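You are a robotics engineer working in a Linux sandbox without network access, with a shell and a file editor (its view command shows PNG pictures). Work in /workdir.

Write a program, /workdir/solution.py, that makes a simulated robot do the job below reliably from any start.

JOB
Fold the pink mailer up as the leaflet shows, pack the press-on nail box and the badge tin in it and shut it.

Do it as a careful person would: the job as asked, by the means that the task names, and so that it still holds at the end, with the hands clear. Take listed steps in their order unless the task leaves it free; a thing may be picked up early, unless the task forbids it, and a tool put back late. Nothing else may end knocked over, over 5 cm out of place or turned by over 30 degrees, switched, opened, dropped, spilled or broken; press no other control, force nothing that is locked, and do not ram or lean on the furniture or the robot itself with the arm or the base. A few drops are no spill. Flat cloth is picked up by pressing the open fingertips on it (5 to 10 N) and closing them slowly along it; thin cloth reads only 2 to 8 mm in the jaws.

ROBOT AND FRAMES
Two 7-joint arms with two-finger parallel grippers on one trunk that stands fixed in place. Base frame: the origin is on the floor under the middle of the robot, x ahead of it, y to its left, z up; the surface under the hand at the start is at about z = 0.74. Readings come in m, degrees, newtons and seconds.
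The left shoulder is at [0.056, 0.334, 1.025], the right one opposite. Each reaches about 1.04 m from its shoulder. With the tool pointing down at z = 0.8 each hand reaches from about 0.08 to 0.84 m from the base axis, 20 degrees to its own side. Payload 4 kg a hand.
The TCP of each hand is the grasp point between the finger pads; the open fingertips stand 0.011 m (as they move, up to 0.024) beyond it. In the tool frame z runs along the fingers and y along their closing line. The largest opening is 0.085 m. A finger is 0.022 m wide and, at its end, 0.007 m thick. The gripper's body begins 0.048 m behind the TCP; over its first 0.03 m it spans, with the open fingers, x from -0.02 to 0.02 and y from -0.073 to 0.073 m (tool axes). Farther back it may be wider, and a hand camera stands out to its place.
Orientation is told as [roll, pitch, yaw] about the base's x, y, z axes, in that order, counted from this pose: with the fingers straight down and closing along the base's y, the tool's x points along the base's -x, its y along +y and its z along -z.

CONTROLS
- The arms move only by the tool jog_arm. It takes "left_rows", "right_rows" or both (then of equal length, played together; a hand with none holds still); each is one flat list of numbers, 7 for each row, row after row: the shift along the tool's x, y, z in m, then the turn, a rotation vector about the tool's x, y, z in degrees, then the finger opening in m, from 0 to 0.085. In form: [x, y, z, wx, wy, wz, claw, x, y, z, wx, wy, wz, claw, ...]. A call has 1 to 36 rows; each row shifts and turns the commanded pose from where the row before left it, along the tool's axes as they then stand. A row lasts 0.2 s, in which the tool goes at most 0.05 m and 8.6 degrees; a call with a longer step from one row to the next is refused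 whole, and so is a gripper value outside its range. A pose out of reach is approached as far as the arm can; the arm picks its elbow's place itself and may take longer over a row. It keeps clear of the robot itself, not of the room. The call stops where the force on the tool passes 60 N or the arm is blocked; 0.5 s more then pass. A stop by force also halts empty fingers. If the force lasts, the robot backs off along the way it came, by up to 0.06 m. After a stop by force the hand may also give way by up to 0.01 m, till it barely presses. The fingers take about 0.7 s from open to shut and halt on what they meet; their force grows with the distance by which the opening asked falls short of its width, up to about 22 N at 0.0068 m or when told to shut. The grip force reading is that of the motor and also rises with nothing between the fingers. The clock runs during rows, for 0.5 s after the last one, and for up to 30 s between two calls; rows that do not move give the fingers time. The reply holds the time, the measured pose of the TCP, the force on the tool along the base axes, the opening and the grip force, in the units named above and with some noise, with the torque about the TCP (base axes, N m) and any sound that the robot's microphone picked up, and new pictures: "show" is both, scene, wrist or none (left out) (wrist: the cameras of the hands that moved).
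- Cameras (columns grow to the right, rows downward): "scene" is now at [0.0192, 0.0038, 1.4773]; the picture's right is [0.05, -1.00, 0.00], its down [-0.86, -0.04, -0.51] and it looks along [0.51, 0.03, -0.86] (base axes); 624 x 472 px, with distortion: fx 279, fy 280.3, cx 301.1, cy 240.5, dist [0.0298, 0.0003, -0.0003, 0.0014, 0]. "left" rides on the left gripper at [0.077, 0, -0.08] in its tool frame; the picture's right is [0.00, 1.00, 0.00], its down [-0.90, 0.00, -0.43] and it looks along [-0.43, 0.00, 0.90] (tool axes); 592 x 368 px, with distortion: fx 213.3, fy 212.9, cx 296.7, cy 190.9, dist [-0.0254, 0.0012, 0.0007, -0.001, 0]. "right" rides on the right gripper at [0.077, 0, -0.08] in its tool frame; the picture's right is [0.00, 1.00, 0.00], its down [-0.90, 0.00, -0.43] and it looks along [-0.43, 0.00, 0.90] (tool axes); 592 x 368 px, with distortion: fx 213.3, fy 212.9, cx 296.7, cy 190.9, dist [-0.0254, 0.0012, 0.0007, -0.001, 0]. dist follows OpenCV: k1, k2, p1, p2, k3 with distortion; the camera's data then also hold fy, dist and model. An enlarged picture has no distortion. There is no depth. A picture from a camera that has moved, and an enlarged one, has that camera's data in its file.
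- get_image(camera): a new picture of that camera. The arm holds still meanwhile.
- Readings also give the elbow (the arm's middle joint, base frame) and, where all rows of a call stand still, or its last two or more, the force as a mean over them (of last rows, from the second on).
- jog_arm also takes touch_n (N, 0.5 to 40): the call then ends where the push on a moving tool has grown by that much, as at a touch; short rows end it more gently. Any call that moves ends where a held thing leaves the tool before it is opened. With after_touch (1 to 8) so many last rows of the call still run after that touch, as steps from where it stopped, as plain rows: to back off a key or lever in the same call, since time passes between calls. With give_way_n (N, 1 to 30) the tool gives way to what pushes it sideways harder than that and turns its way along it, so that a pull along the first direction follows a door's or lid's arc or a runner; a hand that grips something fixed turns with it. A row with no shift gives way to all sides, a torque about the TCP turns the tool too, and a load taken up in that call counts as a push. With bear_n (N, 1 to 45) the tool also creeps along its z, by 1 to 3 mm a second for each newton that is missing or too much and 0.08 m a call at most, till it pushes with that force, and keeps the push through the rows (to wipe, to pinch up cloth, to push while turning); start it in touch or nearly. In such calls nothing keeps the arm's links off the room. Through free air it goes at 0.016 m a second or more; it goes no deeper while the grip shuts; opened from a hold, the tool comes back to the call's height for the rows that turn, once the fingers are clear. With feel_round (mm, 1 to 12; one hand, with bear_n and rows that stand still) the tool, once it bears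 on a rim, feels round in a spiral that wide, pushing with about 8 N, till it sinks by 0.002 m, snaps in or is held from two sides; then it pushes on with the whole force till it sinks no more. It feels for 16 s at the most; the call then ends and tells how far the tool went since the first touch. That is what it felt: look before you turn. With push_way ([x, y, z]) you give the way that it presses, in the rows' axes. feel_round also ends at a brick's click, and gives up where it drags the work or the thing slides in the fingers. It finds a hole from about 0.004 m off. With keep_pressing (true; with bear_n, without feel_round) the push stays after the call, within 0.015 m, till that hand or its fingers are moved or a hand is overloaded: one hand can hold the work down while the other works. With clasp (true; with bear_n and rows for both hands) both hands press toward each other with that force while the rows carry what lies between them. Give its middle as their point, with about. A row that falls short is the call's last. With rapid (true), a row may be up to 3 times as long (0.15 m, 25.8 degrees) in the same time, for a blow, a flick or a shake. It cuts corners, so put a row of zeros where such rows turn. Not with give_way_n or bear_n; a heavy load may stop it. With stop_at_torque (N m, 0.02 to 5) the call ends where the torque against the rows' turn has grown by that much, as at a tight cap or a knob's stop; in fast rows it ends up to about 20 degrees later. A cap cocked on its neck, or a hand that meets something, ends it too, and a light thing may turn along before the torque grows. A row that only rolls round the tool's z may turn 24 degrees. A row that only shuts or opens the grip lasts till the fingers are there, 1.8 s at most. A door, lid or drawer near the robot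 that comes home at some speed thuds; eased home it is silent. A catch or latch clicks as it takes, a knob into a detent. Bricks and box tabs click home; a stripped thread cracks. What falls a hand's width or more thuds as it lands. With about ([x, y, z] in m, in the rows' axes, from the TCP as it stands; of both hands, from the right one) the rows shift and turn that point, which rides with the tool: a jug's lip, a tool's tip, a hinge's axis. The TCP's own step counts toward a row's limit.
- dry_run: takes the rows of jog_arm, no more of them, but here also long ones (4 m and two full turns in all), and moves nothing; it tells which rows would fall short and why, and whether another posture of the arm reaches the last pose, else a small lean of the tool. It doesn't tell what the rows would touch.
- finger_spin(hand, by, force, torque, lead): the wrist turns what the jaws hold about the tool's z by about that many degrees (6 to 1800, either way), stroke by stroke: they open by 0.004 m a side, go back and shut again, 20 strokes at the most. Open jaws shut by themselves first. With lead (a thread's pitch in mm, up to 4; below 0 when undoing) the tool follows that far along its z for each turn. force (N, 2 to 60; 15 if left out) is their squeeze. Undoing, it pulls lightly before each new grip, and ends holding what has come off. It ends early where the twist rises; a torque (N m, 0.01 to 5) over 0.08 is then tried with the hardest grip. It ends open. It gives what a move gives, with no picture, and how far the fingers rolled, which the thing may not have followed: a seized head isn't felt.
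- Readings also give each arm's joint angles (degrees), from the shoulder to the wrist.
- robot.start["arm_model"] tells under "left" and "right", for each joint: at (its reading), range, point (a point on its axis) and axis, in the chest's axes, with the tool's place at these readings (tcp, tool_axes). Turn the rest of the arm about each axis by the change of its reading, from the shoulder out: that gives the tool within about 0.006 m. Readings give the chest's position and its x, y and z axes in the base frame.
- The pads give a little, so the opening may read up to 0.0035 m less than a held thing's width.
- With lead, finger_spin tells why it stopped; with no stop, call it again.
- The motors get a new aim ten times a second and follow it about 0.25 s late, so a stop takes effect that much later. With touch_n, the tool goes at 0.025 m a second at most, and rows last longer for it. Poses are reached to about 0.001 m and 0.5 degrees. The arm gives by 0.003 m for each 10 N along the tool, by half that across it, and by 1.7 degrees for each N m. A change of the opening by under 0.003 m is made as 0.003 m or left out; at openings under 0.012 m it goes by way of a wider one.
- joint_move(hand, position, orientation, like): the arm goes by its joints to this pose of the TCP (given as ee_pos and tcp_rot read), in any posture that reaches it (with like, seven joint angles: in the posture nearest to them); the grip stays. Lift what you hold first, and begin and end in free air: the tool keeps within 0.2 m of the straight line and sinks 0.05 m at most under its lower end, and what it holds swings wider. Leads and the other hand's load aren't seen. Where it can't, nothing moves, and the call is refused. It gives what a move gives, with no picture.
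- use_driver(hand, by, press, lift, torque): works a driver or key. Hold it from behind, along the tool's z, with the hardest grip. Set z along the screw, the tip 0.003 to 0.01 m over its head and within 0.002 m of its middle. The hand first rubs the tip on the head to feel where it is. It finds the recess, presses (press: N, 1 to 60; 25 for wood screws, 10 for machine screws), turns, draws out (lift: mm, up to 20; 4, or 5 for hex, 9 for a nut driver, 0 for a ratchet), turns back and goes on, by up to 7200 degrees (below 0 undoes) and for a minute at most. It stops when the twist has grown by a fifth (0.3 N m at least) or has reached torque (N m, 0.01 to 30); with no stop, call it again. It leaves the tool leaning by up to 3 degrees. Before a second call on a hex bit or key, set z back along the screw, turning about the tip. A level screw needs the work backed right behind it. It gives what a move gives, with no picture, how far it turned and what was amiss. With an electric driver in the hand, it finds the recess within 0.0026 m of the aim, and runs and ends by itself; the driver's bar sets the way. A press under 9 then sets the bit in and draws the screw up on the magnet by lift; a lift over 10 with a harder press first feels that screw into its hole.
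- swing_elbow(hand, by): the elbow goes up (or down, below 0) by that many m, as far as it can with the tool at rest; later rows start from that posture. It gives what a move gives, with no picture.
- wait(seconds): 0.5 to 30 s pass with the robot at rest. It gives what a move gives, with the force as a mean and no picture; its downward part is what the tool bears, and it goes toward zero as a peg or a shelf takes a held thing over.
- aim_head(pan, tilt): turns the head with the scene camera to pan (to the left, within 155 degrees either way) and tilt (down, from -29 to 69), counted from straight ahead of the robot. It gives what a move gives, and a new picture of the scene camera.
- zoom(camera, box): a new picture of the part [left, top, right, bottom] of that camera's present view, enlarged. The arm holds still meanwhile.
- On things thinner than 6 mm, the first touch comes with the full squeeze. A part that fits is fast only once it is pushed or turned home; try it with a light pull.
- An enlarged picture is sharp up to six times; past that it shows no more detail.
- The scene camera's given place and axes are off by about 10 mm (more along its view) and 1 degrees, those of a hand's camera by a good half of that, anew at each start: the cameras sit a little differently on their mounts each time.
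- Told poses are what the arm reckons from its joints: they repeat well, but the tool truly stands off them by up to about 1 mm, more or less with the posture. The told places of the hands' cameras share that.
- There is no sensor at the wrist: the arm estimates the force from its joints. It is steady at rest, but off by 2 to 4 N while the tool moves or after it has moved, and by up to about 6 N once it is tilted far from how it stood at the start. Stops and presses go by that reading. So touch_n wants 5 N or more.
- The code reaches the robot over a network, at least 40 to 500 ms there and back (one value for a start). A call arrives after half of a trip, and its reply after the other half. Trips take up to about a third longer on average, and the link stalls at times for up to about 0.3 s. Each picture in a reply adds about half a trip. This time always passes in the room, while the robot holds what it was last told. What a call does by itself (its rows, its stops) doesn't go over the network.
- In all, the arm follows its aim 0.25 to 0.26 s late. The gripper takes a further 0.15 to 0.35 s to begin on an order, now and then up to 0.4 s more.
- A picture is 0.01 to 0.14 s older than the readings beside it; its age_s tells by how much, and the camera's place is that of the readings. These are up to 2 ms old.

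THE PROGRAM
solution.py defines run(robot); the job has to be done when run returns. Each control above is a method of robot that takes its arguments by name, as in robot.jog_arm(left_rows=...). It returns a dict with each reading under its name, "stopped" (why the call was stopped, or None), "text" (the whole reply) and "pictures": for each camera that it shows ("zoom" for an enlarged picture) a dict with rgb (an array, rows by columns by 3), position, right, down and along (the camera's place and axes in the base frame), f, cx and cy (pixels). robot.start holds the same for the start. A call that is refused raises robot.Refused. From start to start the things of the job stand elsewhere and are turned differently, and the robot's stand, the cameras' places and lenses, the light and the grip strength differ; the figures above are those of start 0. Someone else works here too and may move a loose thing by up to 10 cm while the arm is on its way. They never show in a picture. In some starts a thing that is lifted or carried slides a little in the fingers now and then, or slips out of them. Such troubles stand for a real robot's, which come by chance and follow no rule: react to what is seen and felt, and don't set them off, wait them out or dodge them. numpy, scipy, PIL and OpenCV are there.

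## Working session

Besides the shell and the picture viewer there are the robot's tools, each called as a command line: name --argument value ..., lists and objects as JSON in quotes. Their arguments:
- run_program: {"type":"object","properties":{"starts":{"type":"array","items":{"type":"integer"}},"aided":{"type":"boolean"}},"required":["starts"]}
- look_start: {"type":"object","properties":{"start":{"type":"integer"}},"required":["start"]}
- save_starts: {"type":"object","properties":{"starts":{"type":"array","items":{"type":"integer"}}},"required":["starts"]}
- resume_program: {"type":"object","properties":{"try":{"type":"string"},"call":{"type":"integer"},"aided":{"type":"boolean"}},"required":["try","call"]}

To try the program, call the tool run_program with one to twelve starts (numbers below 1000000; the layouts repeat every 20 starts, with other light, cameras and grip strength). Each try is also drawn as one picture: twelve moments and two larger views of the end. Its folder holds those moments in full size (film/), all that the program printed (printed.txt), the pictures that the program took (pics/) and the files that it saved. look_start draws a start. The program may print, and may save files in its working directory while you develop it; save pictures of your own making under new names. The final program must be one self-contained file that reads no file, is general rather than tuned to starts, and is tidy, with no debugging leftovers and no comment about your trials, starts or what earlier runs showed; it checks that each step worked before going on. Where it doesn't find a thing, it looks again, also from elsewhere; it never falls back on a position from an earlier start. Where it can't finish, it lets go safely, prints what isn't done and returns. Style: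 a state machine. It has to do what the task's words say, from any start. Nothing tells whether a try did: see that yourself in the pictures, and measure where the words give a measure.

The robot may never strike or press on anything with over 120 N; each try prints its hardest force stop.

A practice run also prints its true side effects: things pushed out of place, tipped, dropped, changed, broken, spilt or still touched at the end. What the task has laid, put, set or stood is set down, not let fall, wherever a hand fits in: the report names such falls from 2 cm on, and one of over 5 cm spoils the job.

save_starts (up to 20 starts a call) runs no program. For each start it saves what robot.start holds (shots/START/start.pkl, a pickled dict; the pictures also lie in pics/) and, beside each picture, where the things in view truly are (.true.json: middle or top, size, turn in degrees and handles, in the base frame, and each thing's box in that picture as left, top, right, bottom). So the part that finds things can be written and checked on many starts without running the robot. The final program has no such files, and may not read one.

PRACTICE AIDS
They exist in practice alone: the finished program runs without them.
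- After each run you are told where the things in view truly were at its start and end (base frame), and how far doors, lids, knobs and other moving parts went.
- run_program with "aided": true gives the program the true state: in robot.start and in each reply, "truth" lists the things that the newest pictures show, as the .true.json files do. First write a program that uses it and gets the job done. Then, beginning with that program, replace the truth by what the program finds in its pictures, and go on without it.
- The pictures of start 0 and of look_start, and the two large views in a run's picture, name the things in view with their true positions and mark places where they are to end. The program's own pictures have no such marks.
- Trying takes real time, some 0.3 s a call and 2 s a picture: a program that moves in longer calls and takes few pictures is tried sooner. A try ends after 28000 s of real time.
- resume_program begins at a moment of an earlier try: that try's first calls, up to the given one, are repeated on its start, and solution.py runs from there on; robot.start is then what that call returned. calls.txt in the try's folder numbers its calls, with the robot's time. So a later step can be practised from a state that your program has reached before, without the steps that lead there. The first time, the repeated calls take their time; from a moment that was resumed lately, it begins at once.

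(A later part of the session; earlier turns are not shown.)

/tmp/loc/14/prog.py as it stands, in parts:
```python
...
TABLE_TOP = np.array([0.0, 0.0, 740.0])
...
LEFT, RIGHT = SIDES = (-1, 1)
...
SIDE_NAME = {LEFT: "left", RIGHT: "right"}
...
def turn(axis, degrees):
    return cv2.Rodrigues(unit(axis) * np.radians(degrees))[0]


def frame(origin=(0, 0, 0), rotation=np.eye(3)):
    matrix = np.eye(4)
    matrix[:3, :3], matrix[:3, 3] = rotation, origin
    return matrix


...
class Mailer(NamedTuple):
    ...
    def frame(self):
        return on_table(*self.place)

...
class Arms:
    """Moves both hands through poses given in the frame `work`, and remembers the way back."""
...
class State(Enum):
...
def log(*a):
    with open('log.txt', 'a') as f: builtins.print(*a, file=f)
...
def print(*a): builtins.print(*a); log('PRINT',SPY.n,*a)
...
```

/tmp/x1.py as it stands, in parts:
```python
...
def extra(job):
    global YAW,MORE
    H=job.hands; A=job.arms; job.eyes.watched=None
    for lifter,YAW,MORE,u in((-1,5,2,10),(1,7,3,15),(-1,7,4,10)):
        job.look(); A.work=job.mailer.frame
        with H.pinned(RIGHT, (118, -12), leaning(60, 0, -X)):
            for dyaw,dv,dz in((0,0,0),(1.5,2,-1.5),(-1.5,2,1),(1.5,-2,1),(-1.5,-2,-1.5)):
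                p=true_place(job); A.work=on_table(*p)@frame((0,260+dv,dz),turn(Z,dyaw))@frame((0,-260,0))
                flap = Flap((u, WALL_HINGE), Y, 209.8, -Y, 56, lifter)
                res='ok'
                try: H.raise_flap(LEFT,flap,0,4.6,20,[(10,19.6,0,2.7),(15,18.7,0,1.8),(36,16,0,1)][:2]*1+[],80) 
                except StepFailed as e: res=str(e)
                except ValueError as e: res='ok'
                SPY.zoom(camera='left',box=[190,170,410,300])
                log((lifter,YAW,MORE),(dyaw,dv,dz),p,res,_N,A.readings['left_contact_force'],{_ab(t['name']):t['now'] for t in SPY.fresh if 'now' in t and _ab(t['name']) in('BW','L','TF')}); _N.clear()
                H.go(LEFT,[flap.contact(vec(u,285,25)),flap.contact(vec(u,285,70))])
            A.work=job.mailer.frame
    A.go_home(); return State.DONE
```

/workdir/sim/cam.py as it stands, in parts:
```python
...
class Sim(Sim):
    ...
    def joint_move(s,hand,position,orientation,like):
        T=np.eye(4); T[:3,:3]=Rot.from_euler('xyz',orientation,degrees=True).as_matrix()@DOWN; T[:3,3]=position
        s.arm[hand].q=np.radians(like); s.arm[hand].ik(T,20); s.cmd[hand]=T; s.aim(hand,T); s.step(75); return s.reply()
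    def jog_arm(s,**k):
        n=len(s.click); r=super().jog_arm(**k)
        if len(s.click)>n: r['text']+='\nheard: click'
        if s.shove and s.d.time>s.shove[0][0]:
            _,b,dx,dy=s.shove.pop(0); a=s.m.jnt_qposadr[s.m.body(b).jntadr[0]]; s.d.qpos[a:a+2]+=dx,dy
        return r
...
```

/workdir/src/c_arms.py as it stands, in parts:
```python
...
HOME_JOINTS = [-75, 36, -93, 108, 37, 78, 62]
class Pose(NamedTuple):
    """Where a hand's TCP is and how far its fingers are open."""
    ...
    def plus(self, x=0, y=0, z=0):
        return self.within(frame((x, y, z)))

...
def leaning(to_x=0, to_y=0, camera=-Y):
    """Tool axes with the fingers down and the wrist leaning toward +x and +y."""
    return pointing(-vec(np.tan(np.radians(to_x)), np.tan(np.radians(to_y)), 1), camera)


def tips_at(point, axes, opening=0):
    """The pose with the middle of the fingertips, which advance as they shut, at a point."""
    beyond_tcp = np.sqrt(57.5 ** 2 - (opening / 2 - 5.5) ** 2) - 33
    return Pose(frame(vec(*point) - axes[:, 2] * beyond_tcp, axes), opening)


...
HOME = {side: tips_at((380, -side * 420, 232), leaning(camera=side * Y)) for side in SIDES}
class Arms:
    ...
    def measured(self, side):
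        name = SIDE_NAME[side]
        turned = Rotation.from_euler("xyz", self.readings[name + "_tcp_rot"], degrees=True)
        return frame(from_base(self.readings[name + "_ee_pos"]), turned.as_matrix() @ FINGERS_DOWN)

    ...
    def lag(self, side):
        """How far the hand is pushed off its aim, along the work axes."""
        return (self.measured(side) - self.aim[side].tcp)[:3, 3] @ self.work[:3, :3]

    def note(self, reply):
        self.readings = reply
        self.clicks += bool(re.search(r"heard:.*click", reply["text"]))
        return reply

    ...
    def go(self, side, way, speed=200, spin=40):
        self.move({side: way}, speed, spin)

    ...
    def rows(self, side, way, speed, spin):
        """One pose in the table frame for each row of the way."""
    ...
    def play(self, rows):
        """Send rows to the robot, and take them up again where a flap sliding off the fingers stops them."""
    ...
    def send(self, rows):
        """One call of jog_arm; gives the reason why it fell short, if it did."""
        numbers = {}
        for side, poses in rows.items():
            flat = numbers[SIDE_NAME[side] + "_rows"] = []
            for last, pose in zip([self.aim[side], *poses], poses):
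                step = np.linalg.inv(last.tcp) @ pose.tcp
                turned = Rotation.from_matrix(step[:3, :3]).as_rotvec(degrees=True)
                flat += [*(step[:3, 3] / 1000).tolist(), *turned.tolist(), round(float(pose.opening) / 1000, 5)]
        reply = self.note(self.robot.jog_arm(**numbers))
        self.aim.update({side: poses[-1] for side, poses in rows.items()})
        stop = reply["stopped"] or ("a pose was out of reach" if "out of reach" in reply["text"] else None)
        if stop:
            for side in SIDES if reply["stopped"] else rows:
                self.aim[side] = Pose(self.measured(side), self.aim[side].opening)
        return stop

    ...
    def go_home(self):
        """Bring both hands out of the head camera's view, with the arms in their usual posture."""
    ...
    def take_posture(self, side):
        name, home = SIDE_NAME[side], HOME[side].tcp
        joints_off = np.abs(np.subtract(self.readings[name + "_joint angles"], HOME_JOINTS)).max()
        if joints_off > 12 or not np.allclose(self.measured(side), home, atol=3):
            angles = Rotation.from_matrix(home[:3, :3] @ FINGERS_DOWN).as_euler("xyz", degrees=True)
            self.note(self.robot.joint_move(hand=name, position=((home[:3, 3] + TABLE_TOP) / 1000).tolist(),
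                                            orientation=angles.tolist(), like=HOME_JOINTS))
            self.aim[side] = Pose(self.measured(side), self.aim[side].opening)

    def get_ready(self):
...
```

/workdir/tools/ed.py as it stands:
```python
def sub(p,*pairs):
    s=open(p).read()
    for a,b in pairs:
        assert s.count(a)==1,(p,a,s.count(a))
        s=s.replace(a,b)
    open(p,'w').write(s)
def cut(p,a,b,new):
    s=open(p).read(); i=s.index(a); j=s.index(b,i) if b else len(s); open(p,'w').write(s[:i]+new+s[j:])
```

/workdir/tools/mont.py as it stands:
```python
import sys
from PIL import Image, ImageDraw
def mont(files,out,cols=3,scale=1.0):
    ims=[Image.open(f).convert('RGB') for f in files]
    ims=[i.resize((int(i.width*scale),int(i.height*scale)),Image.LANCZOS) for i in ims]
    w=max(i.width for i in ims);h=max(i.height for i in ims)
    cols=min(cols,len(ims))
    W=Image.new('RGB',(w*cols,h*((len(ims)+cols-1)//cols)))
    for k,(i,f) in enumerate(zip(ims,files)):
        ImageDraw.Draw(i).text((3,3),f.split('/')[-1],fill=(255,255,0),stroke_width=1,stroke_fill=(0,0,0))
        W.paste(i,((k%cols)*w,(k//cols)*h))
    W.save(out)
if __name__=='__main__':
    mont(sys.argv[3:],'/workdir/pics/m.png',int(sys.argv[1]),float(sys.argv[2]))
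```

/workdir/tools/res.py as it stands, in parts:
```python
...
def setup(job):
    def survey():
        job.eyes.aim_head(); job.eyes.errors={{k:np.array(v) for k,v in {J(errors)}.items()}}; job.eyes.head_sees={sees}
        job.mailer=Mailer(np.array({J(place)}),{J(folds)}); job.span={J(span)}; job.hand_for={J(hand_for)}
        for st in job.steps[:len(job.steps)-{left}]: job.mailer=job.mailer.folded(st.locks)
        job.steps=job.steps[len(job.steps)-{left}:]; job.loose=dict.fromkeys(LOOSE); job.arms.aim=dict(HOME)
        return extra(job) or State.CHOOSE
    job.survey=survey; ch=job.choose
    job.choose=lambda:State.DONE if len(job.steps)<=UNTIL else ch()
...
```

resume_program --try "034_start7" --call 75

```text
start 7: the program ran to its end; ended at 268 s after 66 calls; force stops 0; side effects: none; picture: runs/037_start7/film.png
truly, at the start (base frame, m): pink mailer middle [0.473, 0.16, 0.741], turned -94.0 degrees; press-on nail box middle [0.531, 0.457, 0.749], turned -81.0 degrees; pink mailer inside top [0.477, 0.159, 0.743], turned -94.0 degrees; badge tin middle [0.572, -0.171, 0.749], turned -69.0 degrees; pink mailer right inner wall middle [0.46, -0.026, 0.741], turned to -0.0 degrees (shut 90.0, open 0.0); pink mailer right front ear middle [0.386, 0.054, 0.741], turned to -0.0 degrees (shut 90.0, open 0.0); pink mailer left inner wall middle [0.487, 0.346, 0.741], turned to -0.0 degrees (shut 90.0, open 0.0); pink mailer right wall top middle [0.462, 0.005, 0.741], turned to -0.0 degrees (shut 90.0, open 0.0); pink mailer left front ear middle [0.403, 0.278, 0.741], turned to -0.0 degrees (shut 90.0, open 0.0); pink mailer left wall top middle [0.485, 0.314, 0.741], turned to -0.0 degrees (shut 90.0, open 0.0); pink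 mailer left outer wall middle [0.483, 0.282, 0.741], turned to -0.0 degrees (shut 90.0, open 0.0); pink mailer right outer wall middle [0.464, 0.038, 0.741], turned to -0.0 degrees (shut 90.0, open 0.0); pink mailer left back ear middle [0.561, 0.266, 0.741], turned to 0.0 degrees (shut 90.0, open 0.0); pink mailer right back ear middle [0.544, 0.042, 0.741], turned to 0.0 degrees (shut 90.0, open 0.0); pink mailer front wall middle [0.393, 0.166, 0.741], turned to 0.0 degrees (shut 90.0, open 0.0); pink mailer back wall middle [0.554, 0.154, 0.741], turned to -0.0 degrees (shut 90.0, open 0.0)
truly, at the end (base frame, m): pink mailer middle [0.372, 0.016, 0.742], turned -76.0 degrees; press-on nail box middle [0.531, 0.457, 0.749], turned -81.0 degrees; pink mailer inside top [0.376, 0.017, 0.743], turned -76.0 degrees; badge tin middle [0.572, -0.317, 0.749], turned -73.0 degrees; pink mailer left inner wall middle [0.328, 0.197, 0.742], turned to 0.0 degrees (shut 90.0, open 0.0); pink mailer right inner wall middle [0.416, -0.165, 0.742], turned to 0.0 degrees (shut 90.0, open 0.0); pink mailer left wall top middle [0.336, 0.166, 0.742], turned to 0.0 degrees (shut 90.0, open 0.0); pink mailer left back ear middle [0.423, 0.144, 0.742], turned to 0.0 degrees (shut 90.0, open 0.0); pink mailer right wall top middle [0.409, -0.135, 0.742], turned to 0.2 degrees (shut 90.0, open 0.0); pink mailer left outer wall middle [0.343, 0.135, 0.742], turned to 0.0 degrees (shut 90.0, open 0.0); pink mailer right front ear middle [0.341, -0.107, 0.769], turned to -13.4 degrees (shut 90.0, open 0.0); pink mailer left lid wing middle [0.503, 0.154, 0.742], turned to 0.0 degrees (shut 90.0, open 0.0); pink mailer left front ear middle [0.289, 0.11, 0.769], turned to -13.4 degrees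 (shut 90.0, open 0.0); pink mailer right outer wall middle [0.401, -0.103, 0.742], turned to 0.1 degrees (shut 90.0, open 0.0); pink mailer right back ear middle [0.476, -0.075, 0.742], turned to 0.4 degrees (shut 90.0, open 0.0)
truly, parts that move: pink mailer right inner wall turns from 90 (shut) to 0 (open) degrees: -0 at the start, -0 to -0 on the way, 0 at the end; pink mailer right front ear turns from 90 (shut) to 0 (open) degrees: -0 at the start, -13.4 to -0 on the way, -13.4 at the end; pink mailer left inner wall turns from 90 (shut) to 0 (open) degrees: -0 at the start, -0 to -0 on the way, 0 at the end; pink mailer right wall top turns from 90 (shut) to 0 (open) degrees: -0 at the start, -0 to 0.2 on the way, 0.2 at the end; pink mailer left front ear turns from 90 (shut) to 0 (open) degrees: -0 at the start, -13.4 to -0 on the way, -13.4 at the end; pink mailer left wall top turns from 90 (shut) to 0 (open) degrees: -0 at the start, -0 to -0 on the way, 0 at the end; pink mailer left outer wall turns from 90 (shut) to 0 (open) degrees: -0 at the start, -0 to -0 on the way, 0 at the end; pink mailer right outer wall turns from 90 (shut) to 0 (open) degrees: -0 at the start, -0 to 0.1 on the way, 0.1 at the end
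The mailer is folded, packed and shut.
```

```bash
cd /workdir; cat runs/037_start7/log.txt | cut -c1-220
```

```text
ref 2 lag [1.7 0.6 0.7] rot [-0.1, -0.2, 0.1] F [2.6, -0.2, 0.3]
ref 3 lag [1.9 0.3 0.3] rot [-0.1, -0.2, -0.0] F [2.0, 0.5, 1.2]
tiny 4 lag [ 1.9  0.3 -1.2] rot [-0.1, -0.2, 0.1] F [1.9, 0.7, 1.4]
tiny 5 lag [ 1.9  0.3 -2.6] rot [-0.1, -0.2, 0.1] F [1.9, 0.8, 1.3]
tiny 6 lag [ 1.9  0.3 -4. ] rot [-0.1, -0.2, 0.1] F [2.0, 0.6, 1.5]
after tiny 7 lag [ 2.3  0.3 -4.3] rot [-0.1, -0.1, 0.1] F [1.9, 1.7, 1.0]
after free moves 20 lag [ 1.6 -0.2 -3.4] rot [-0.1, -0.3, -0.0] F [0.0, 1.2, 1.7]
after free rolls 29 lag [ 1.5 -0.9 -2.5] rot [-0.1, -0.6, -0.0] F [1.8, -1.0, 0.3]
 touch 1.5 31 lag [ 2.4 -1.1  1.1] rot [-0.0, -0.5, -0.1] F [-1.2, 1.1, 10.9]
 slid 32 lag [ 6.2 -1.2  1.5] rot [0.0, -1.1, 0.0] F [8.8, -0.7, 8.6]
 still 33 lag [ 6.2 -1.3  1.5] rot [0.0, -1.1, 0.0] F [8.5, -0.7, 8.2]
after touch 34 lag [ 1.2 -0.9 -3.6] rot [0.0, -0.6, 0.0] F [1.5, 0.3, 1.6]
 touch 1.5 36 lag [ 2.3 -1.1  1.4] rot [0.1, -0.6, 0.0] F [-1.1, -0.1, 12.9]
 slid 37 lag [ 6.4 -1.4  1.5] rot [0.0, -1.1, 0.0] F [8.1, -0.3, 8.0]
 still 38 lag [ 6.  -1.3  1.3] rot [0.0, -1.1, 0.0] F [8.2, -0.3, 8.0]
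after touch 39 lag [ 1.3 -0.7 -3.3] rot [0.0, -0.6, 0.0] F [1.3, 2.1, 1.3]
 touch 3 41 lag [ 2.4 -0.8  2.8] rot [0.1, -0.5, 0.0] F [-2.3, 1.1, 13.4]
 slid 42 lag [ 7.3 -0.8  2.7] rot [0.1, -1.3, 0.0] F [8.1, 1.1, 10.4]
 still 43 lag [ 7.5 -0.8  2.7] rot [0.1, -1.3, 0.0] F [8.1, 1.3, 10.5]
after touch 44 lag [ 1.6 -0.9 -3.8] rot [0.0, -0.6, 0.0] F [2.8, 2.3, 1.7]
 touch 3 46 lag [ 2.1 -1.3  2.8] rot [0.1, -0.5, 0.0] F [-2.3, 0.8, 12.6]
 slid 47 lag [ 8.  -1.2  2.8] rot [0.0, -1.3, 0.0] F [9.1, 0.5, 11.2]
 still 48 lag [ 7.3 -1.1  2.8] rot [0.1, -1.3, 0.0] F [9.4, -0.2, 11.2]
after touch 49 lag [ 2.1 -1.1 -3.1] rot [-0.0, -0.6, -0.1] F [0.6, 0.9, 0.1]
 touch 6 51 lag [ 2.5 -1.5  4.4] rot [-0.0, -0.3, -0.1] F [-1.5, -1.1, 15.6]
   !! 52 241.5 jog_arm stopped in row 3 (left hand): the held thing left the tool; the commanded pose is now the measured one []
 slid 53 lag [ 3.9 -0.3  6.3] rot [0.0, -0.5, 0.2] F [6.3, 0.7, 12.3]
 still 54 lag [ 4.1 -0.3  6.3] rot [0.0, -0.5, 0.2] F [6.3, 0.7, 12.3]
   !! 55 244.9 jog_arm stopped in row 3 (left hand): the held thing left the tool; the commanded pose is now the measured one []
after touch 57 lag [0.4 0.  0.4] rot [-0.0, 0.1, 0.1] F [0.1, 0.4, 1.3]
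home 58 lag [-1.2  0.2  0.3] rot [0.0, -0.3, 0.4] F [1.7, 0.1, -0.3]
joint 60 lag [0.  0.2 0.3] rot [0.0, -0.1, 0.2] F [1.4, -1.3, -1.2]
aim=goal 61 lag [ 0.2 -0.8 -0.2] rot [0.0, 0.0, 0.0] F [0.9, 0.5, 2.5]
home 62 lag [-0.6 -0.5  0.4] rot [0.2, -0.2, -0.0] F [3.5, 0.3, -0.8]
joint 64 lag [ 0.1  0.7 -0. ] rot [0.1, 0.1, -0.1] F [1.0, -0.3, -1.2]
aim=goal 65 lag [-0.4 -0.3 -0.2] rot [-0.1, 0.2, -0.1] F [2.0, -1.1, 0.4]
home 66 lag [-0.5 -0.6  0.3] rot [0.1, -0.3, 0.3] F [2.1, -0.4, -0.5]
PRINT 66 The mailer is folded, packed and shut.
```

```bash
cd /workdir; python - <<'E'
exec(open('tools/ed.py').read())
sub('src/c_arms.py',
('''        """One call of jog_arm; gives the reason why it fell short, if it did."""
        numbers = {}
        for side, poses in rows.items():
            flat = numbers[SIDE_NAME[side] + "_rows"] = []
            for last, pose in zip([self.aim[side], *poses], poses):
                step = np.linalg.inv(last.tcp) @ pose.tcp
                turned = Rotation.from_matrix(step[:3, :3]).as_rotvec(degrees=True)
                flat += [*(step[:3, 3] / 1000).tolist(), *turned.tolist(), round(float(pose.opening) / 1000, 5)]
        reply = self.note(self.robot.jog_arm(**numbers))
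        self.aim.update({side: poses[-1] for side, poses in rows.items()})
''','''        """One call of jog_arm, in steps rounded as the robot rounds them; gives why it fell short, if it did."""
        numbers, aim = {}, dict(self.aim)
        for side, poses in rows.items():
            flat = numbers[SIDE_NAME[side] + "_rows"] = []
            for pose in poses:
                step = np.linalg.inv(aim[side].tcp) @ pose.tcp
                shift, turned = np.round([step[:3, 3], Rotation.from_matrix(step[:3, :3]).as_rotvec(degrees=True)], 1)
                aim[side] = Pose(aim[side].tcp @ frame(shift, turn(turned, np.linalg.norm(turned))), pose.opening)
                flat += [*(shift / 1000).tolist(), *turned.tolist(), round(float(pose.opening) / 1000, 4)]
        reply = self.note(self.robot.jog_arm(**numbers))
        self.aim = aim
'''))
E
cat > /tmp/x2.py <<'E'
def extra(job):
    H=job.hands; A=job.arms; job.eyes.watched=None; A.work=frame()
    def say(tag):
        r=Rotation.from_matrix(A.measured(LEFT)[:3,:3]@A.aim[LEFT].tcp[:3,:3].T).as_rotvec(degrees=True)
        log(tag,SPY.n,'lag',A.lag(LEFT),'rot',np.round(r,2).tolist(),'F',A.readings['left_contact_force'])
    P=tips_at((600,200,60),leaning(camera=-X),56)
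    def ref(tag):
        H.go(LEFT,[P.plus(z=30),P]); say(tag)
    ref('ref'); ref('ref')
    for k in range(2): A.play({LEFT:[A.aim[LEFT].plus(z=0.04*(i+1)) for i in range(36)]}); say('tiny')
    ref('after tiny')
    for j in range(2):
      for k in range(4):
        H.go(LEFT,[tips_at((600,200,60),turn(Z,7)@leaning(0,17,camera=-X),56),tips_at((600,200,50),turn(Z,-7)@leaning(0,17,camera=-X),56),P],speed=20,spin=15)
      ref('after free rolls')
    A.go_home(); say('home')
    for k,ax in enumerate((X,-X,Y,-Y,Z,-Z)):
        H.go(LEFT,[Pose(HOME[LEFT].tcp@frame((5,5,5),turn(ax,15)),0)]); A.take_posture(LEFT); A.aim[LEFT]=HOME[LEFT]; say('joint'); ref('    aim=goal'); A.go_home()
    log(A.readings['text'])
    return State.DONE
E
python tools/res.py 034_start7 76 - /tmp/x2.py
```

```text
look 76 left 15 resume from 75
```

resume_program --try "034_start7" --call 75

```text
start 7: the program ran to its end; ended at 265 s after 41 calls; force stops 0; side effects: none; picture: runs/038_start7/film.png
truly, at the start (base frame, m): pink mailer middle [0.473, 0.16, 0.741], turned -94.0 degrees; press-on nail box middle [0.531, 0.457, 0.749], turned -81.0 degrees; pink mailer inside top [0.477, 0.159, 0.743], turned -94.0 degrees; badge tin middle [0.572, -0.171, 0.749], turned -69.0 degrees; pink mailer right inner wall middle [0.46, -0.026, 0.741], turned to -0.0 degrees (shut 90.0, open 0.0); pink mailer right front ear middle [0.386, 0.054, 0.741], turned to -0.0 degrees (shut 90.0, open 0.0); pink mailer left inner wall middle [0.487, 0.346, 0.741], turned to -0.0 degrees (shut 90.0, open 0.0); pink mailer right wall top middle [0.462, 0.005, 0.741], turned to -0.0 degrees (shut 90.0, open 0.0); pink mailer left front ear middle [0.403, 0.278, 0.741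], turned to -0.0 degrees (shut 90.0, open 0.0); pink mailer left wall top middle [0.485, 0.314, 0.741], turned to -0.0 degrees (shut 90.0, open 0.0); pink mailer left outer wall middle [0.483, 0.282, 0.741], turned to -0.0 degrees (shut 90.0, open 0.0); pink mailer right outer wall middle [0.464, 0.038, 0.741], turned to -0.0 degrees (shut 90.0, open 0.0); pink mailer left back ear middle [0.561, 0.266, 0.741], turned to 0.0 degrees (shut 90.0, open 0.0); pink mailer right back ear middle [0.544, 0.042, 0.741], turned to 0.0 degrees (shut 90.0, open 0.0); pink mailer front wall middle [0.393, 0.166, 0.741], turned to 0.0 degrees (shut 90.0, open 0.0); pink mailer back wall middle [0.554, 0.154, 0.741], turned to -0.0 degrees (shut 90.0, open 0.0)
truly, at the end (base frame, m): pink mailer middle [0.372, 0.016, 0.742], turned -76.0 degrees; press-on nail box middle [0.531, 0.457, 0.749], turned -81.0 degrees; pink mailer inside top [0.376, 0.017, 0.743], turned -76.0 degrees; badge tin middle [0.572, -0.317, 0.749], turned -73.0 degrees; pink mailer left inner wall middle [0.328, 0.197, 0.742], turned to 0.0 degrees (shut 90.0, open 0.0); pink mailer left wall top middle [0.336, 0.166, 0.742], turned to 0.0 degrees (shut 90.0, open 0.0); pink mailer right inner wall middle [0.416, -0.165, 0.742], turned to 0.0 degrees (shut 90.0, open 0.0); pink mailer left back ear middle [0.423, 0.144, 0.742], turned to 0.0 degrees (shut 90.0, open 0.0); pink mailer right wall top middle [0.409, -0.135, 0.742], turned to 0.2 degrees (shut 90.0, open 0.0); pink mailer left outer wall middle [0.343, 0.135, 0.742], turned to 0.0 degrees (shut 90.0, open 0.0); pink mailer left lid wing middle [0.503, 0.154, 0.742], turned to 0.0 degrees (shut 90.0, open 0.0); pink mailer right front ear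 middle [0.341, -0.107, 0.769], turned to -13.4 degrees (shut 90.0, open 0.0); pink mailer left front ear middle [0.289, 0.11, 0.769], turned to -13.4 degrees (shut 90.0, open 0.0); pink mailer right outer wall middle [0.401, -0.103, 0.742], turned to 0.1 degrees (shut 90.0, open 0.0); pink mailer right back ear middle [0.476, -0.075, 0.742], turned to 0.4 degrees (shut 90.0, open 0.0)
truly, parts that move: pink mailer right inner wall turns from 90 (shut) to 0 (open) degrees: -0 at the start, -0 to -0 on the way, 0 at the end; pink mailer right front ear turns from 90 (shut) to 0 (open) degrees: -0 at the start, -13.4 to -0 on the way, -13.4 at the end; pink mailer left inner wall turns from 90 (shut) to 0 (open) degrees: -0 at the start, -0 to -0 on the way, 0 at the end; pink mailer right wall top turns from 90 (shut) to 0 (open) degrees: -0 at the start, -0 to 0.2 on the way, 0.2 at the end; pink mailer left front ear turns from 90 (shut) to 0 (open) degrees: -0 at the start, -13.4 to -0 on the way, -13.4 at the end; pink mailer left wall top turns from 90 (shut) to 0 (open) degrees: -0 at the start, -0 to -0 on the way, 0 at the end; pink mailer left outer wall turns from 90 (shut) to 0 (open) degrees: -0 at the start, -0 to -0 on the way, 0 at the end; pink mailer right outer wall turns from 90 (shut) to 0 (open) degrees: -0 at the start, -0 to 0.1 on the way, 0.1 at the end
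The mailer is folded, packed and shut.
```

```bash
cd /workdir; cat runs/038_start7/log.txt | cut -c1-220 | head -22
```

```text
ref 2 lag [ 2.6  0.3 -0. ] rot [0.0, -0.2, -0.0] F [0.6, -0.3, 0.3]
ref 3 lag [2.7 0.1 0.5] rot [0.0, -0.2, 0.1] F [1.0, 1.4, 1.7]
tiny 4 lag [ 2.7  0.1 -0.2] rot [0.0, -0.2, 0.1] F [0.5, 1.3, 0.5]
tiny 5 lag [ 2.8 -0.   0.6] rot [0.0, -0.2, 0.1] F [1.0, 0.5, -1.2]
after tiny 6 lag [ 2.2 -0.3  0.1] rot [0.0, -0.2, 0.1] F [0.0, 0.0, 0.5]
after free rolls 11 lag [2.6 0.  0.1] rot [-0.1, -0.41, 0.03] F [1.2, 1.5, 1.1]
after free rolls 16 lag [2.3 0.2 0.9] rot [-0.31, -0.64, 0.08] F [1.6, 0.3, 0.9]
home 17 lag [ 0.4  0.1 -1.5] rot [-0.01, -0.44, -0.02] F [2.4, -0.8, -1.0]
joint 19 lag [ 0.3 -0.1  0.1] rot [-0.2, -0.2, 0.1] F [1.6, 0.1, -0.6]
    aim=goal 20 lag [ 0.3 -0.4 -0.2] rot [-0.0, 0.1, -0.0] F [0.2, -0.4, 0.1]
joint 23 lag [-0.4  0.4 -0. ] rot [-0.2, -0.0, 0.2] F [1.0, -0.1, 1.0]
    aim=goal 24 lag [ 0.2 -0.  -0.4] rot [0.2, 0.1, -0.0] F [0.5, 1.0, -0.1]
joint 27 lag [0.5 0.  0.1] rot [-0.0, -0.2, -0.1] F [2.0, 1.2, 0.4]
    aim=goal 28 lag [ 0.4 -0.  -0.2] rot [0.1, 0.0, -0.0] F [2.7, -0.2, 0.3]
joint 31 lag [ 0.1 -0.3  0.5] rot [-0.2, -0.1, 0.0] F [0.4, -0.9, -1.2]
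    aim=goal 32 lag [ 0.3  0.7 -0.1] rot [0.2, 0.0, 0.1] F [0.3, -1.0, 0.9]
joint 35 lag [0.7 0.3 0.3] rot [0.0, -0.2, 0.1] F [0.6, 0.0, -0.6]
    aim=goal 36 lag [ 0.3  0.8 -0. ] rot [0.1, 0.2, -0.0] F [3.6, 0.2, 0.0]
joint 39 lag [ 1.  -0.1 -0.2] rot [-0.0, -0.1, -0.2] F [0.5, -0.6, 0.4]
    aim=goal 40 lag [0.2 0.2 0.7] rot [0.0, -0.1, -0.0] F [1.3, 1.6, 0.3]
t: 264.6
left_ee_pos: [0.3801, 0.4196, 0.9969]
```

```bash
cd /workdir; cat src/*.py > /tmp/all.py; python - <<'E'
exec(open('/tmp/all.py').read())
np.set_printoptions(precision=2,suppress=True)
A=Arms.__new__(Arms); A.work=frame()
def cyc(pre,q,n):
    P=tips_at((600,200,60),leaning(camera=-X),56); A.aim={LEFT:P}; true=P.tcp.copy()
    for k in range(n):
        for pose in A.rows(LEFT,[tips_at((600,200,60),turn(Z,7)@leaning(0,17,camera=-X),56),tips_at((600,200,50),turn(Z,-7)@leaning(0,17,camera=-X),56),P],20,15):
            step=np.linalg.inv(A.aim[LEFT].tcp)@pose.tcp; s,w=step[:3,3],Rotation.from_matrix(step[:3,:3]).as_rotvec(degrees=True)
            if pre: s,w=np.round([s,w],1)
            A.aim[LEFT]=Pose(A.aim[LEFT].tcp@frame(s,turn(w,np.linalg.norm(w))),56)
            w=q(w); true=true@frame(np.round(s,1),turn(w,np.linalg.norm(w)))
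    a=A.aim[LEFT].tcp
    return (true-a)[:3,3],Rotation.from_matrix(true[:3,:3]@a[:3,:3].T).as_rotvec(degrees=True)
for name,q in {'rad3':lambda w:np.degrees(np.round(np.radians(w),3)),'rad4':lambda w:np.degrees(np.round(np.radians(w),4)),'deg1':lambda w:np.round(w,1),'deg2':lambda w:np.round(w,2)}.items():
    print(name,*cyc(0,q,4),'|',*cyc(1,q,8))
print('seen [-.1 -.7 .9] [0 -.3 0] | [.1 .5 .8] [-.31 -.44 0]')
E
```

```text
rad3 [-0.02 -0.33 -0.07] [ 0.   -1.79 -1.03] | [-0.05 -0.05  0.01] [ 0.01  0.53 -2.3 ]
rad4 [ 0.15 -0.37 -0.07] [ 0.   -0.01 -0.04] | [ 0.03 -0.    0.  ] [-0.    0.23  0.26]
deg1 [ 0.18 -0.33 -0.08] [ 0.    2.32 -0.3 ] | [0. 0. 0.] [0. 0. 0.]
deg2 [ 0.13 -0.38 -0.06] [ 0.   -0.12 -0.19] | [0. 0. 0.] [0. 0. 0.]
seen [-.1 -.7 .9] [0 -.3 0] | [.1 .5 .8] [-.31 -.44 0]
```

```bash
cd /workdir; python - <<'E'
exec(open('tools/ed.py').read())
sub('src/c_arms.py',
('''                shift, turned = np.round([step[:3, 3], Rotation.from_matrix(step[:3, :3]).as_rotvec(degrees=True)], 1)
''','''                shift, turned = step[:3, 3].round(1), Rotation.from_matrix(step[:3, :3]).as_rotvec(degrees=True).round(2)
'''),
('''            self.note(self.robot.joint_move(hand=name, position=((home[:3, 3] + TABLE_TOP) / 1000).tolist(),
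                                            orientation=angles.tolist(), like=HOME_JOINTS))
            self.aim[side] = Pose(self.measured(side), self.aim[side].opening)
''','''            reply = self.note(self.robot.joint_move(hand=name, position=((home[:3, 3] + TABLE_TOP) / 1000).tolist(),
                                                    orientation=angles.tolist(), like=HOME_JOINTS))
            self.aim[side] = Pose(self.measured(side) if reply["stopped"] else home, self.aim[side].opening)
'''))
sub('tools/res.py',("job.arms.aim=dict(HOME)\n","job.arms.aim=dict(HOME)\n        for sd in SIDES: job.arms.readings=dict(job.arms.readings); job.arms.readings[SIDE_NAME[sd]+'_joint angles']=[0]*7; job.arms.take_posture(sd)\n"))
E
sed -i 's/for lifter,YAW,MORE,u in((-1,5,2,10),(1,7,3,15),(-1,7,4,10))/for lifter,YAW,MORE,u in((1,3,0,15),(-1,5,2,10),(1,6,2,15))/' /tmp/x1.py; python tools/res.py 034_start7 76 - /tmp/x1.py
```

```text
look 76 left 15 resume from 75
```

resume_program --try "034_start7" --call 75 --aided true

```text
start 7: the program ran to its end; ended at 377 s after 172 calls; force stops 0; side effects: none; picture: runs/039_start7/film.png
truly, at the start (base frame, m): pink mailer middle [0.473, 0.16, 0.741], turned -94.0 degrees; press-on nail box middle [0.531, 0.457, 0.749], turned -81.0 degrees; pink mailer inside top [0.477, 0.159, 0.743], turned -94.0 degrees; badge tin middle [0.572, -0.171, 0.749], turned -69.0 degrees; pink mailer right inner wall middle [0.46, -0.026, 0.741], turned to -0.0 degrees (shut 90.0, open 0.0); pink mailer right front ear middle [0.386, 0.054, 0.741], turned to -0.0 degrees (shut 90.0, open 0.0); pink mailer left inner wall middle [0.487, 0.346, 0.741], turned to -0.0 degrees (shut 90.0, open 0.0); pink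 mailer right wall top middle [0.462, 0.005, 0.741], turned to -0.0 degrees (shut 90.0, open 0.0); pink mailer left front ear middle [0.403, 0.278, 0.741], turned to -0.0 degrees (shut 90.0, open 0.0); pink mailer left wall top middle [0.485, 0.314, 0.741], turned to -0.0 degrees (shut 90.0, open 0.0); pink mailer left outer wall middle [0.483, 0.282, 0.741], turned to -0.0 degrees (shut 90.0, open 0.0); pink mailer right outer wall middle [0.464, 0.038, 0.741], turned to -0.0 degrees (shut 90.0, open 0.0); pink mailer left back ear middle [0.561, 0.266, 0.741], turned to 0.0 degrees (shut 90.0, open 0.0); pink mailer right back ear middle [0.544, 0.042, 0.741], turned to 0.0 degrees (shut 90.0, open 0.0); pink mailer front wall middle [0.393, 0.166, 0.741], turned to 0.0 degrees (shut 90.0, open 0.0); pink mailer back wall middle [0.554, 0.154, 0.741], turned to -0.0 degrees (shut 90.0, open 0.0)
truly, at the end (base frame, m): pink mailer middle [0.341, 0.012, 0.742], turned -65.0 degrees; press-on nail box middle [0.531, 0.457, 0.749], turned -81.0 degrees; pink mailer inside top [0.345, 0.014, 0.743], turned -65.0 degrees; badge tin middle [0.572, -0.317, 0.749], turned -73.0 degrees; pink mailer left lid wing middle [0.441, 0.174, 0.742], turned to -0.0 degrees (shut 90.0, open 0.0); pink mailer right inner wall middle [0.421, -0.156, 0.742], turned to 0.0 degrees (shut 90.0, open 0.0); pink mailer left inner wall middle [0.261, 0.18, 0.741], turned to -0.0 degrees (shut 90.0, open 0.0); pink mailer left back ear middle [0.364, 0.147, 0.742], turned to 0.0 degrees (shut 90.0, open 0.0); pink mailer right front ear middle [0.336, -0.115, 0.768], turned to -13.3 degrees (shut 90.0, open 0.0); pink mailer left wall top middle [0.274, 0.152, 0.741], turned to -0.0 degrees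 (shut 90.0, open 0.0); pink mailer right wall top middle [0.408, -0.128, 0.742], turned to 0.5 degrees (shut 90.0, open 0.0); pink mailer left outer wall middle [0.288, 0.122, 0.741], turned to -0.0 degrees (shut 90.0, open 0.0); pink mailer right outer wall middle [0.394, -0.099, 0.742], turned to -0.0 degrees (shut 90.0, open 0.0); pink mailer left front ear middle [0.239, 0.087, 0.768], turned to -13.3 degrees (shut 90.0, open 0.0); pink mailer tuck flap middle [0.553, 0.113, 0.742], turned to 1.1 degrees (shut 90.0, open 0.0); pink mailer lid middle [0.485, 0.08, 0.742], turned to -0.1 degrees (shut 90.0, open 0.0)
truly, parts that move: pink mailer right inner wall turns from 90 (shut) to 0 (open) degrees: -0 at the start, -0 to -0 on the way, 0 at the end; pink mailer right front ear turns from 90 (shut) to 0 (open) degrees: -0 at the start, -13.4 to -0 on the way, -13.3 at the end; pink mailer left inner wall turns from 90 (shut) to 0 (open) degrees: -0 at the start, -0 to -0 on the way, -0 at the end; pink mailer right wall top turns from 90 (shut) to 0 (open) degrees: -0 at the start, -0 to 0.5 on the way, 0.5 at the end; pink mailer left front ear turns from 90 (shut) to 0 (open) degrees: -0 at the start, -13.4 to -0 on the way, -13.3 at the end; pink mailer left wall top turns from 90 (shut) to 0 (open) degrees: -0 at the start, -0 to -0 on the way, -0 at the end; pink mailer left outer wall turns from 90 (shut) to 0 (open) degrees: -0 at the start, -0 to -0 on the way, -0 at the end; pink mailer right outer wall turns from 90 (shut) to 0 (open) degrees: -0 at the start, -0 to 2.3 on the way, -0 at the end
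The mailer is folded, packed and shut.
```

```bash
cd /workdir; cat runs/039_start7/log.txt | cut -c1-220
```

```text
  look 4 149.1 [373.2  16.1 -76.3] err [1.2 0.4 0. ] FW=85 ag 0.96 0.96 o0.0 o0.0
(1, 3, 0) (0, 0, 0) [372.   15.9 -76.5] ok ['lag[-1.6  5.2  1.3]', 'upTrue'] [4.4, 3.3, -2.4] {'TF': 2.2, 'L': 7.9, 'BW': 8.8}
(1, 3, 0) (1.5, 2, -1.5) [369.9  16.1 -75.6] ok ['lag[0.  4.3 2.7]', 'upTrue'] [1.7, 2.8, -3.2] {'TF': 1.9, 'L': 7.4, 'BW': 8.5}
(1, 3, 0) (-1.5, 2, 1) [368.1  16.2 -74.7] ok ['lag[-1.   2.9  0.1]', 'upTrue'] [4.6, 1.1, -1.9] {'TF': 2.3, 'L': 8.2, 'BW': 8.9}
(1, 3, 0) (1.5, -2, 1) [365.4  16.3 -73.5] ok ['lag[-2.9  6.7  0.3]', 'upTrue'] [2.3, 1.0, -3.2] {'TF': 2.2, 'L': 8.0, 'BW': 8.9}
(1, 3, 0) (-1.5, -2, -1.5) [363.1  16.  -72.7] ok ['lag[-2.2  6.2  2.6]', 'upTrue'] [5.8, 1.5, -1.1] {'TF': 2.2, 'L': 8.0, 'BW': 8.5}
  look 60 222.5 [361.   15.3 -71.7] err [1.  0.3 0.2] FW=85 ag 0.96 0.96
(-1, 5, 2) (0, 0, 0) [360.   14.9 -71.9] ok ['lag[-1.1  5.5  1. ]', 'upTrue'] [2.7, 2.0, -1.4] {'TF': 2.1, 'L': 7.7, 'BW': 8.7}
(-1, 5, 2) (1.5, 2, -1.5) [358.7  15.3 -71.1] ok ['lag[0.2 2.7 2.4]', 'upTrue'] [5.0, 3.4, 0.7] {'TF': 2.1, 'L': 7.7, 'BW': 7.7}
(-1, 5, 2) (-1.5, 2, 1) [357.3  15.  -70.7] ok ['lag[-0.6  4.6  0. ]', 'upTrue'] [2.7, 1.9, -2.6] {'TF': 2.2, 'L': 8.1, 'BW': 9.0}
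(-1, 5, 2) (1.5, -2, 1) [356.   15.1 -70. ] ok ['lag[-1.8  5.5  0.2]', 'upTrue'] [5.7, 3.1, -0.3] {'TF': 2.3, 'L': 8.1, 'BW': 8.0}
(-1, 5, 2) (-1.5, -2, -1.5) [354.3  15.1 -69.5] ok ['lag[-0.9  7.8  2.8]', 'upTrue'] [3.1, 1.4, -1.1] {'TF': 2.2, 'L': 8.1, 'BW': 8.7}
  look 116 298.3 [353.6  14.5 -69. ] err [ 1.   0.5 -0. ] FW=85 ag 0.96 0.96
(1, 6, 2) (0, 0, 0) [352.9  14.3 -69.1] ok ['lag[-1.3  4.7  1.3]', 'upTrue'] [3.0, 2.3, -1.2] {'TF': 2.2, 'L': 8.1, 'BW': 8.9}
(1, 6, 2) (1.5, 2, -1.5) [350.1  14.1 -68.1] ok ['lag[0.1 4.2 2.8]', 'upTrue'] [3.1, 3.7, -2.4] {'TF': 1.8, 'L': 7.1, 'BW': 8.2}
(1, 6, 2) (-1.5, 2, 1) [348.3  14.  -67.3] ok ['lag[-0.1  3.3  0.1]', 'upTrue'] [4.5, 3.0, -1.7] {'TF': 2.3, 'L': 8.2, 'BW': 9.2}
(1, 6, 2) (1.5, -2, 1) [345.7  13.6 -66.5] ok ['lag[-1.7  6.7  0.2]', 'upTrue'] [2.5, 3.8, -2.3] {'TF': 2.1, 'L': 7.8, 'BW': 8.9}
(1, 6, 2) (-1.5, -2, -1.5) [343.1  13.2 -65.4] ok ['lag[-0.5  7.3  2.7]', 'upTrue'] [3.0, 3.9, -2.8] {'TF': 2.3, 'L': 8.2, 'BW': 8.6}
PRINT 172 The mailer is folded, packed and shut.
```

```bash
cd /workdir; cp bak/src_034/e_moves.py /tmp/e034.py; diff /tmp/e034.py src/e_moves.py | head -60; ls runs/034_start34/pics | grep png | tr '\n' ' '; cat runs/034_start34/log.txt | cut -c1-200; cat tools/vt.py; ls pics | tr '\n' ' ' | cut -c1-600
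```

```text
6c6
<     def __init__(self, hinge, outward, length, camera, opening):
---
>     def __init__(self, hinge, outward, length, camera, opening, lifter=1):
9c9
<         self.axes, self.opening = leaning(camera=camera), opening
---
>         self.axes, self.opening, self.lifter = leaning(camera=camera), opening, lifter
22c22
<         finger = self.opening / 2 + FINGER_THICKNESS
---
>         finger, yaw = self.lifter * vec(self.opening / 2 + FINGER_THICKNESS, YAW)
24,28c24,29
<         flat, lifted = (self.underside(angle, self.length - press) for angle in (0, self.angle_for(height)))
<         return [self.contact(flat - 1.5 * Z, finger, yaw=3),
<                 self.contact(lifted + 0.5 * Z, finger, yaw=3, roll=roll),
<                 self.contact(lifted + 0.5 * Z, -finger, height, yaw=-3, roll=roll),
<                 self.contact(lifted + 1.5 * Z, -finger, height, yaw=-3),
---
>         flat = self.underside(0, self.length - press)
>         lifted = self.underside(self.angle_for(height), self.length - press - MORE)
>         return [self.contact(flat - 1.5 * Z, finger, yaw=yaw),
>                 self.contact(lifted + 0.5 * Z, finger, yaw=yaw, roll=roll),
>                 self.contact(lifted + 0.5 * Z, -finger, height, yaw=-yaw, roll=roll),
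>                 self.contact(lifted + 1.5 * Z, -finger, height, yaw=-yaw),
000_left.png 000_right.png 000_scene.png 006_scene.png 007_zoom.png 008_zoom.png 012_left.png 013_right.png 016_zoom.png 020_left.png 024_left.png 028_left.png 034_right.png 038_right.png 041_right.png 047_left.png 048_right.png 053_left.png 058_left.png 070_left.png 071_right.png 076_left.png 081_left.png 092_left.png 093_right.png 098_left.png 103_left.png 113_left.png 114_right.png 119_left.png 124_left.png 134_left.png 135_right.png 140_left.png 144_left.png survey 91.3 [ 415.3 -119.6  -79. ] [271. 730.] False
41 CLEAR [array([541. , 232.5,   0. ]), array([555. , 221.3, 160.1])]
PRINT 46 CLEAR: the fingers came down on the badge tin
  look 55 122.7 [ 414.4 -120.2  -79. ] err [-1.1  0.3 -1. ] FW=-6/0 LFE=4 RFE=2/-0 ag 0.97 0.93 o85.3 o85.3 lag[ 5.1 -2.1  9.3]
59 CLEAR [array([478.9, 241.4,   0. ]), array([493.4, 230.9, 160.6])]
PRINT 64 CLEAR: the fingers came down on the badge tin
  look 73 154.6 [ 414.1 -120.1  -79. ] err [-1.4  0.4 -1. ] FW=-7/0 LFE=5 RFE=3/-0 ag 0.95 0.91 lag[ 0.7  3.5 10. ]
77 CLEAR [array([477.6, 240.9,   0. ]), array([492.6, 229.7, 160.7])]
PRINT 82 CLEAR: the fingers came down on the badge tin
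  look 91 188.3 [ 414.  -120.2  -79. ] err [-1.4  0.3 -1. ] FW=-7/0 LFE=5 RFE=3/-0 ag 0.95 0.92 lag[-0.3  3.   9.9]
95 CLEAR [array([477.4, 240.2,   0. ]), array([492. , 229.5, 160.8])]
PRINT 100 CLEAR: the fingers came down on the badge tin
  look 109 222.8 [ 414.3 -120.   -79. ] err [-1.1  0.4 -1. ] FW=-7/0 LFE=5 RFE=3/-0 ag 0.97 0.93 lag[ 0.1  2.3 10.2]
113 CLEAR [array([477.4, 240.7,   0. ]), array([491.8, 229.6, 160.8])]
PRINT 118 CLEAR: the fingers came down on the badge tin
PRINT 122 Not done: fold the front wall, raise the lid, fold the back wall, fold the left front ear, fold the left back ear, fold the right front ear, fold the right back ear, square the walls, raise 
import sys,glob,json,time,pickle,os
os.environ['OMP_NUM_THREADS']='1'; os.environ['OPENBLAS_NUM_THREADS']='1'
exec(''.join(open(f).read() for f in sorted(glob.glob('/workdir/src/*.py'))))
np.set_printoptions(precision=1,suppress=True,linewidth=200)
TP=json.load(open('/workdir/tools/true_poses.json'))
def tpose(k): p=TP[str(k%20)] if isinstance(TP,dict) else TP[k%20]; return vec(p[0]*1e3,p[1]*1e3,np.degrees(p[2]))
def load(f,err=None):
    d=json.load(open(f[:-4]+'.json')); d['rgb']=cv2.imread(f)[...,::-1]; c=f.split('_')[-1][:-4].replace('zoom','scene')
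    return View(d,c,np.zeros(6) if err is None else np.array(err[c]))
def pics(run): return [f for f in sorted(glob.glob(f'/workdir/runs/{run}/pics/*.png'),key=lambda f:int(f.split('/')[-1].split('_')[0])) if '/000_' not in f]
def overlay(v,m,k=1.5,reach=2):
    r=Rim(v,m,reach); im=cv2.resize(v.rgb[...,::-1].astype(np.uint8),None,fx=k,fy=k,interpolation=cv2.INTER_CUBIC)
    for p,ok in zip(v.project(m.points(r.flat,r.panels)),r.found): cv2.circle(im,tuple(np.int32(((p+.5)*k-.5)*8)),10,(255,0,0) if ok else (0,255,255),-1,16,3)
    return im
def sheet(ims,cols=2):
    h=max(i.shape[0] for i in ims); w=max(i.shape[1] for i in ims); ims=[np.pad(i,((0,h-i.shape[0]),(0,w-i.shape[1]),(0,0))) for i in ims]
    ims+=[ims[0]*0]*(-len(ims)%cols); cv2.imwrite('/workdir/pics/m.png',np.vstack([np.hstack(ims[i:i+cols]) for i in range(0,len(ims),cols)]))
def looks(run):
    out=[]; f=open(f'/workdir/runs/{run}/looks.pkl','rb')
    while True:
        try: out.append(pickle.load(f))
        except EOFError: return out
def callpics(run):
    C=[json.loads(l) for l in open(f'/workdir/runs/{run}/calls.jsonl')]
    return {c['n']:(p,{t['name'].replace('pink mailer ','').replace('lid wing','wing'):t.get('now',t) for t in c.get('truth') or []}) for c,p in zip([c for c in C if c['call'] in('zoom','get_image','aim_head')],pics(run))}
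all0.png all1.png m.png m1.png 
```

```bash
cd /workdir; cp /tmp/e034.py src/e_moves.py; cd runs/034_start34/pics; python /workdir/tools/mont.py 3 0.9 006_scene.png 016_zoom.png 047_left.png 048_right.png 053_left.png 058_left.png; ls /workdir/pics; ls pics 2>/dev/null
```

```text
all0.png
all1.png
m.png
m1.png
```

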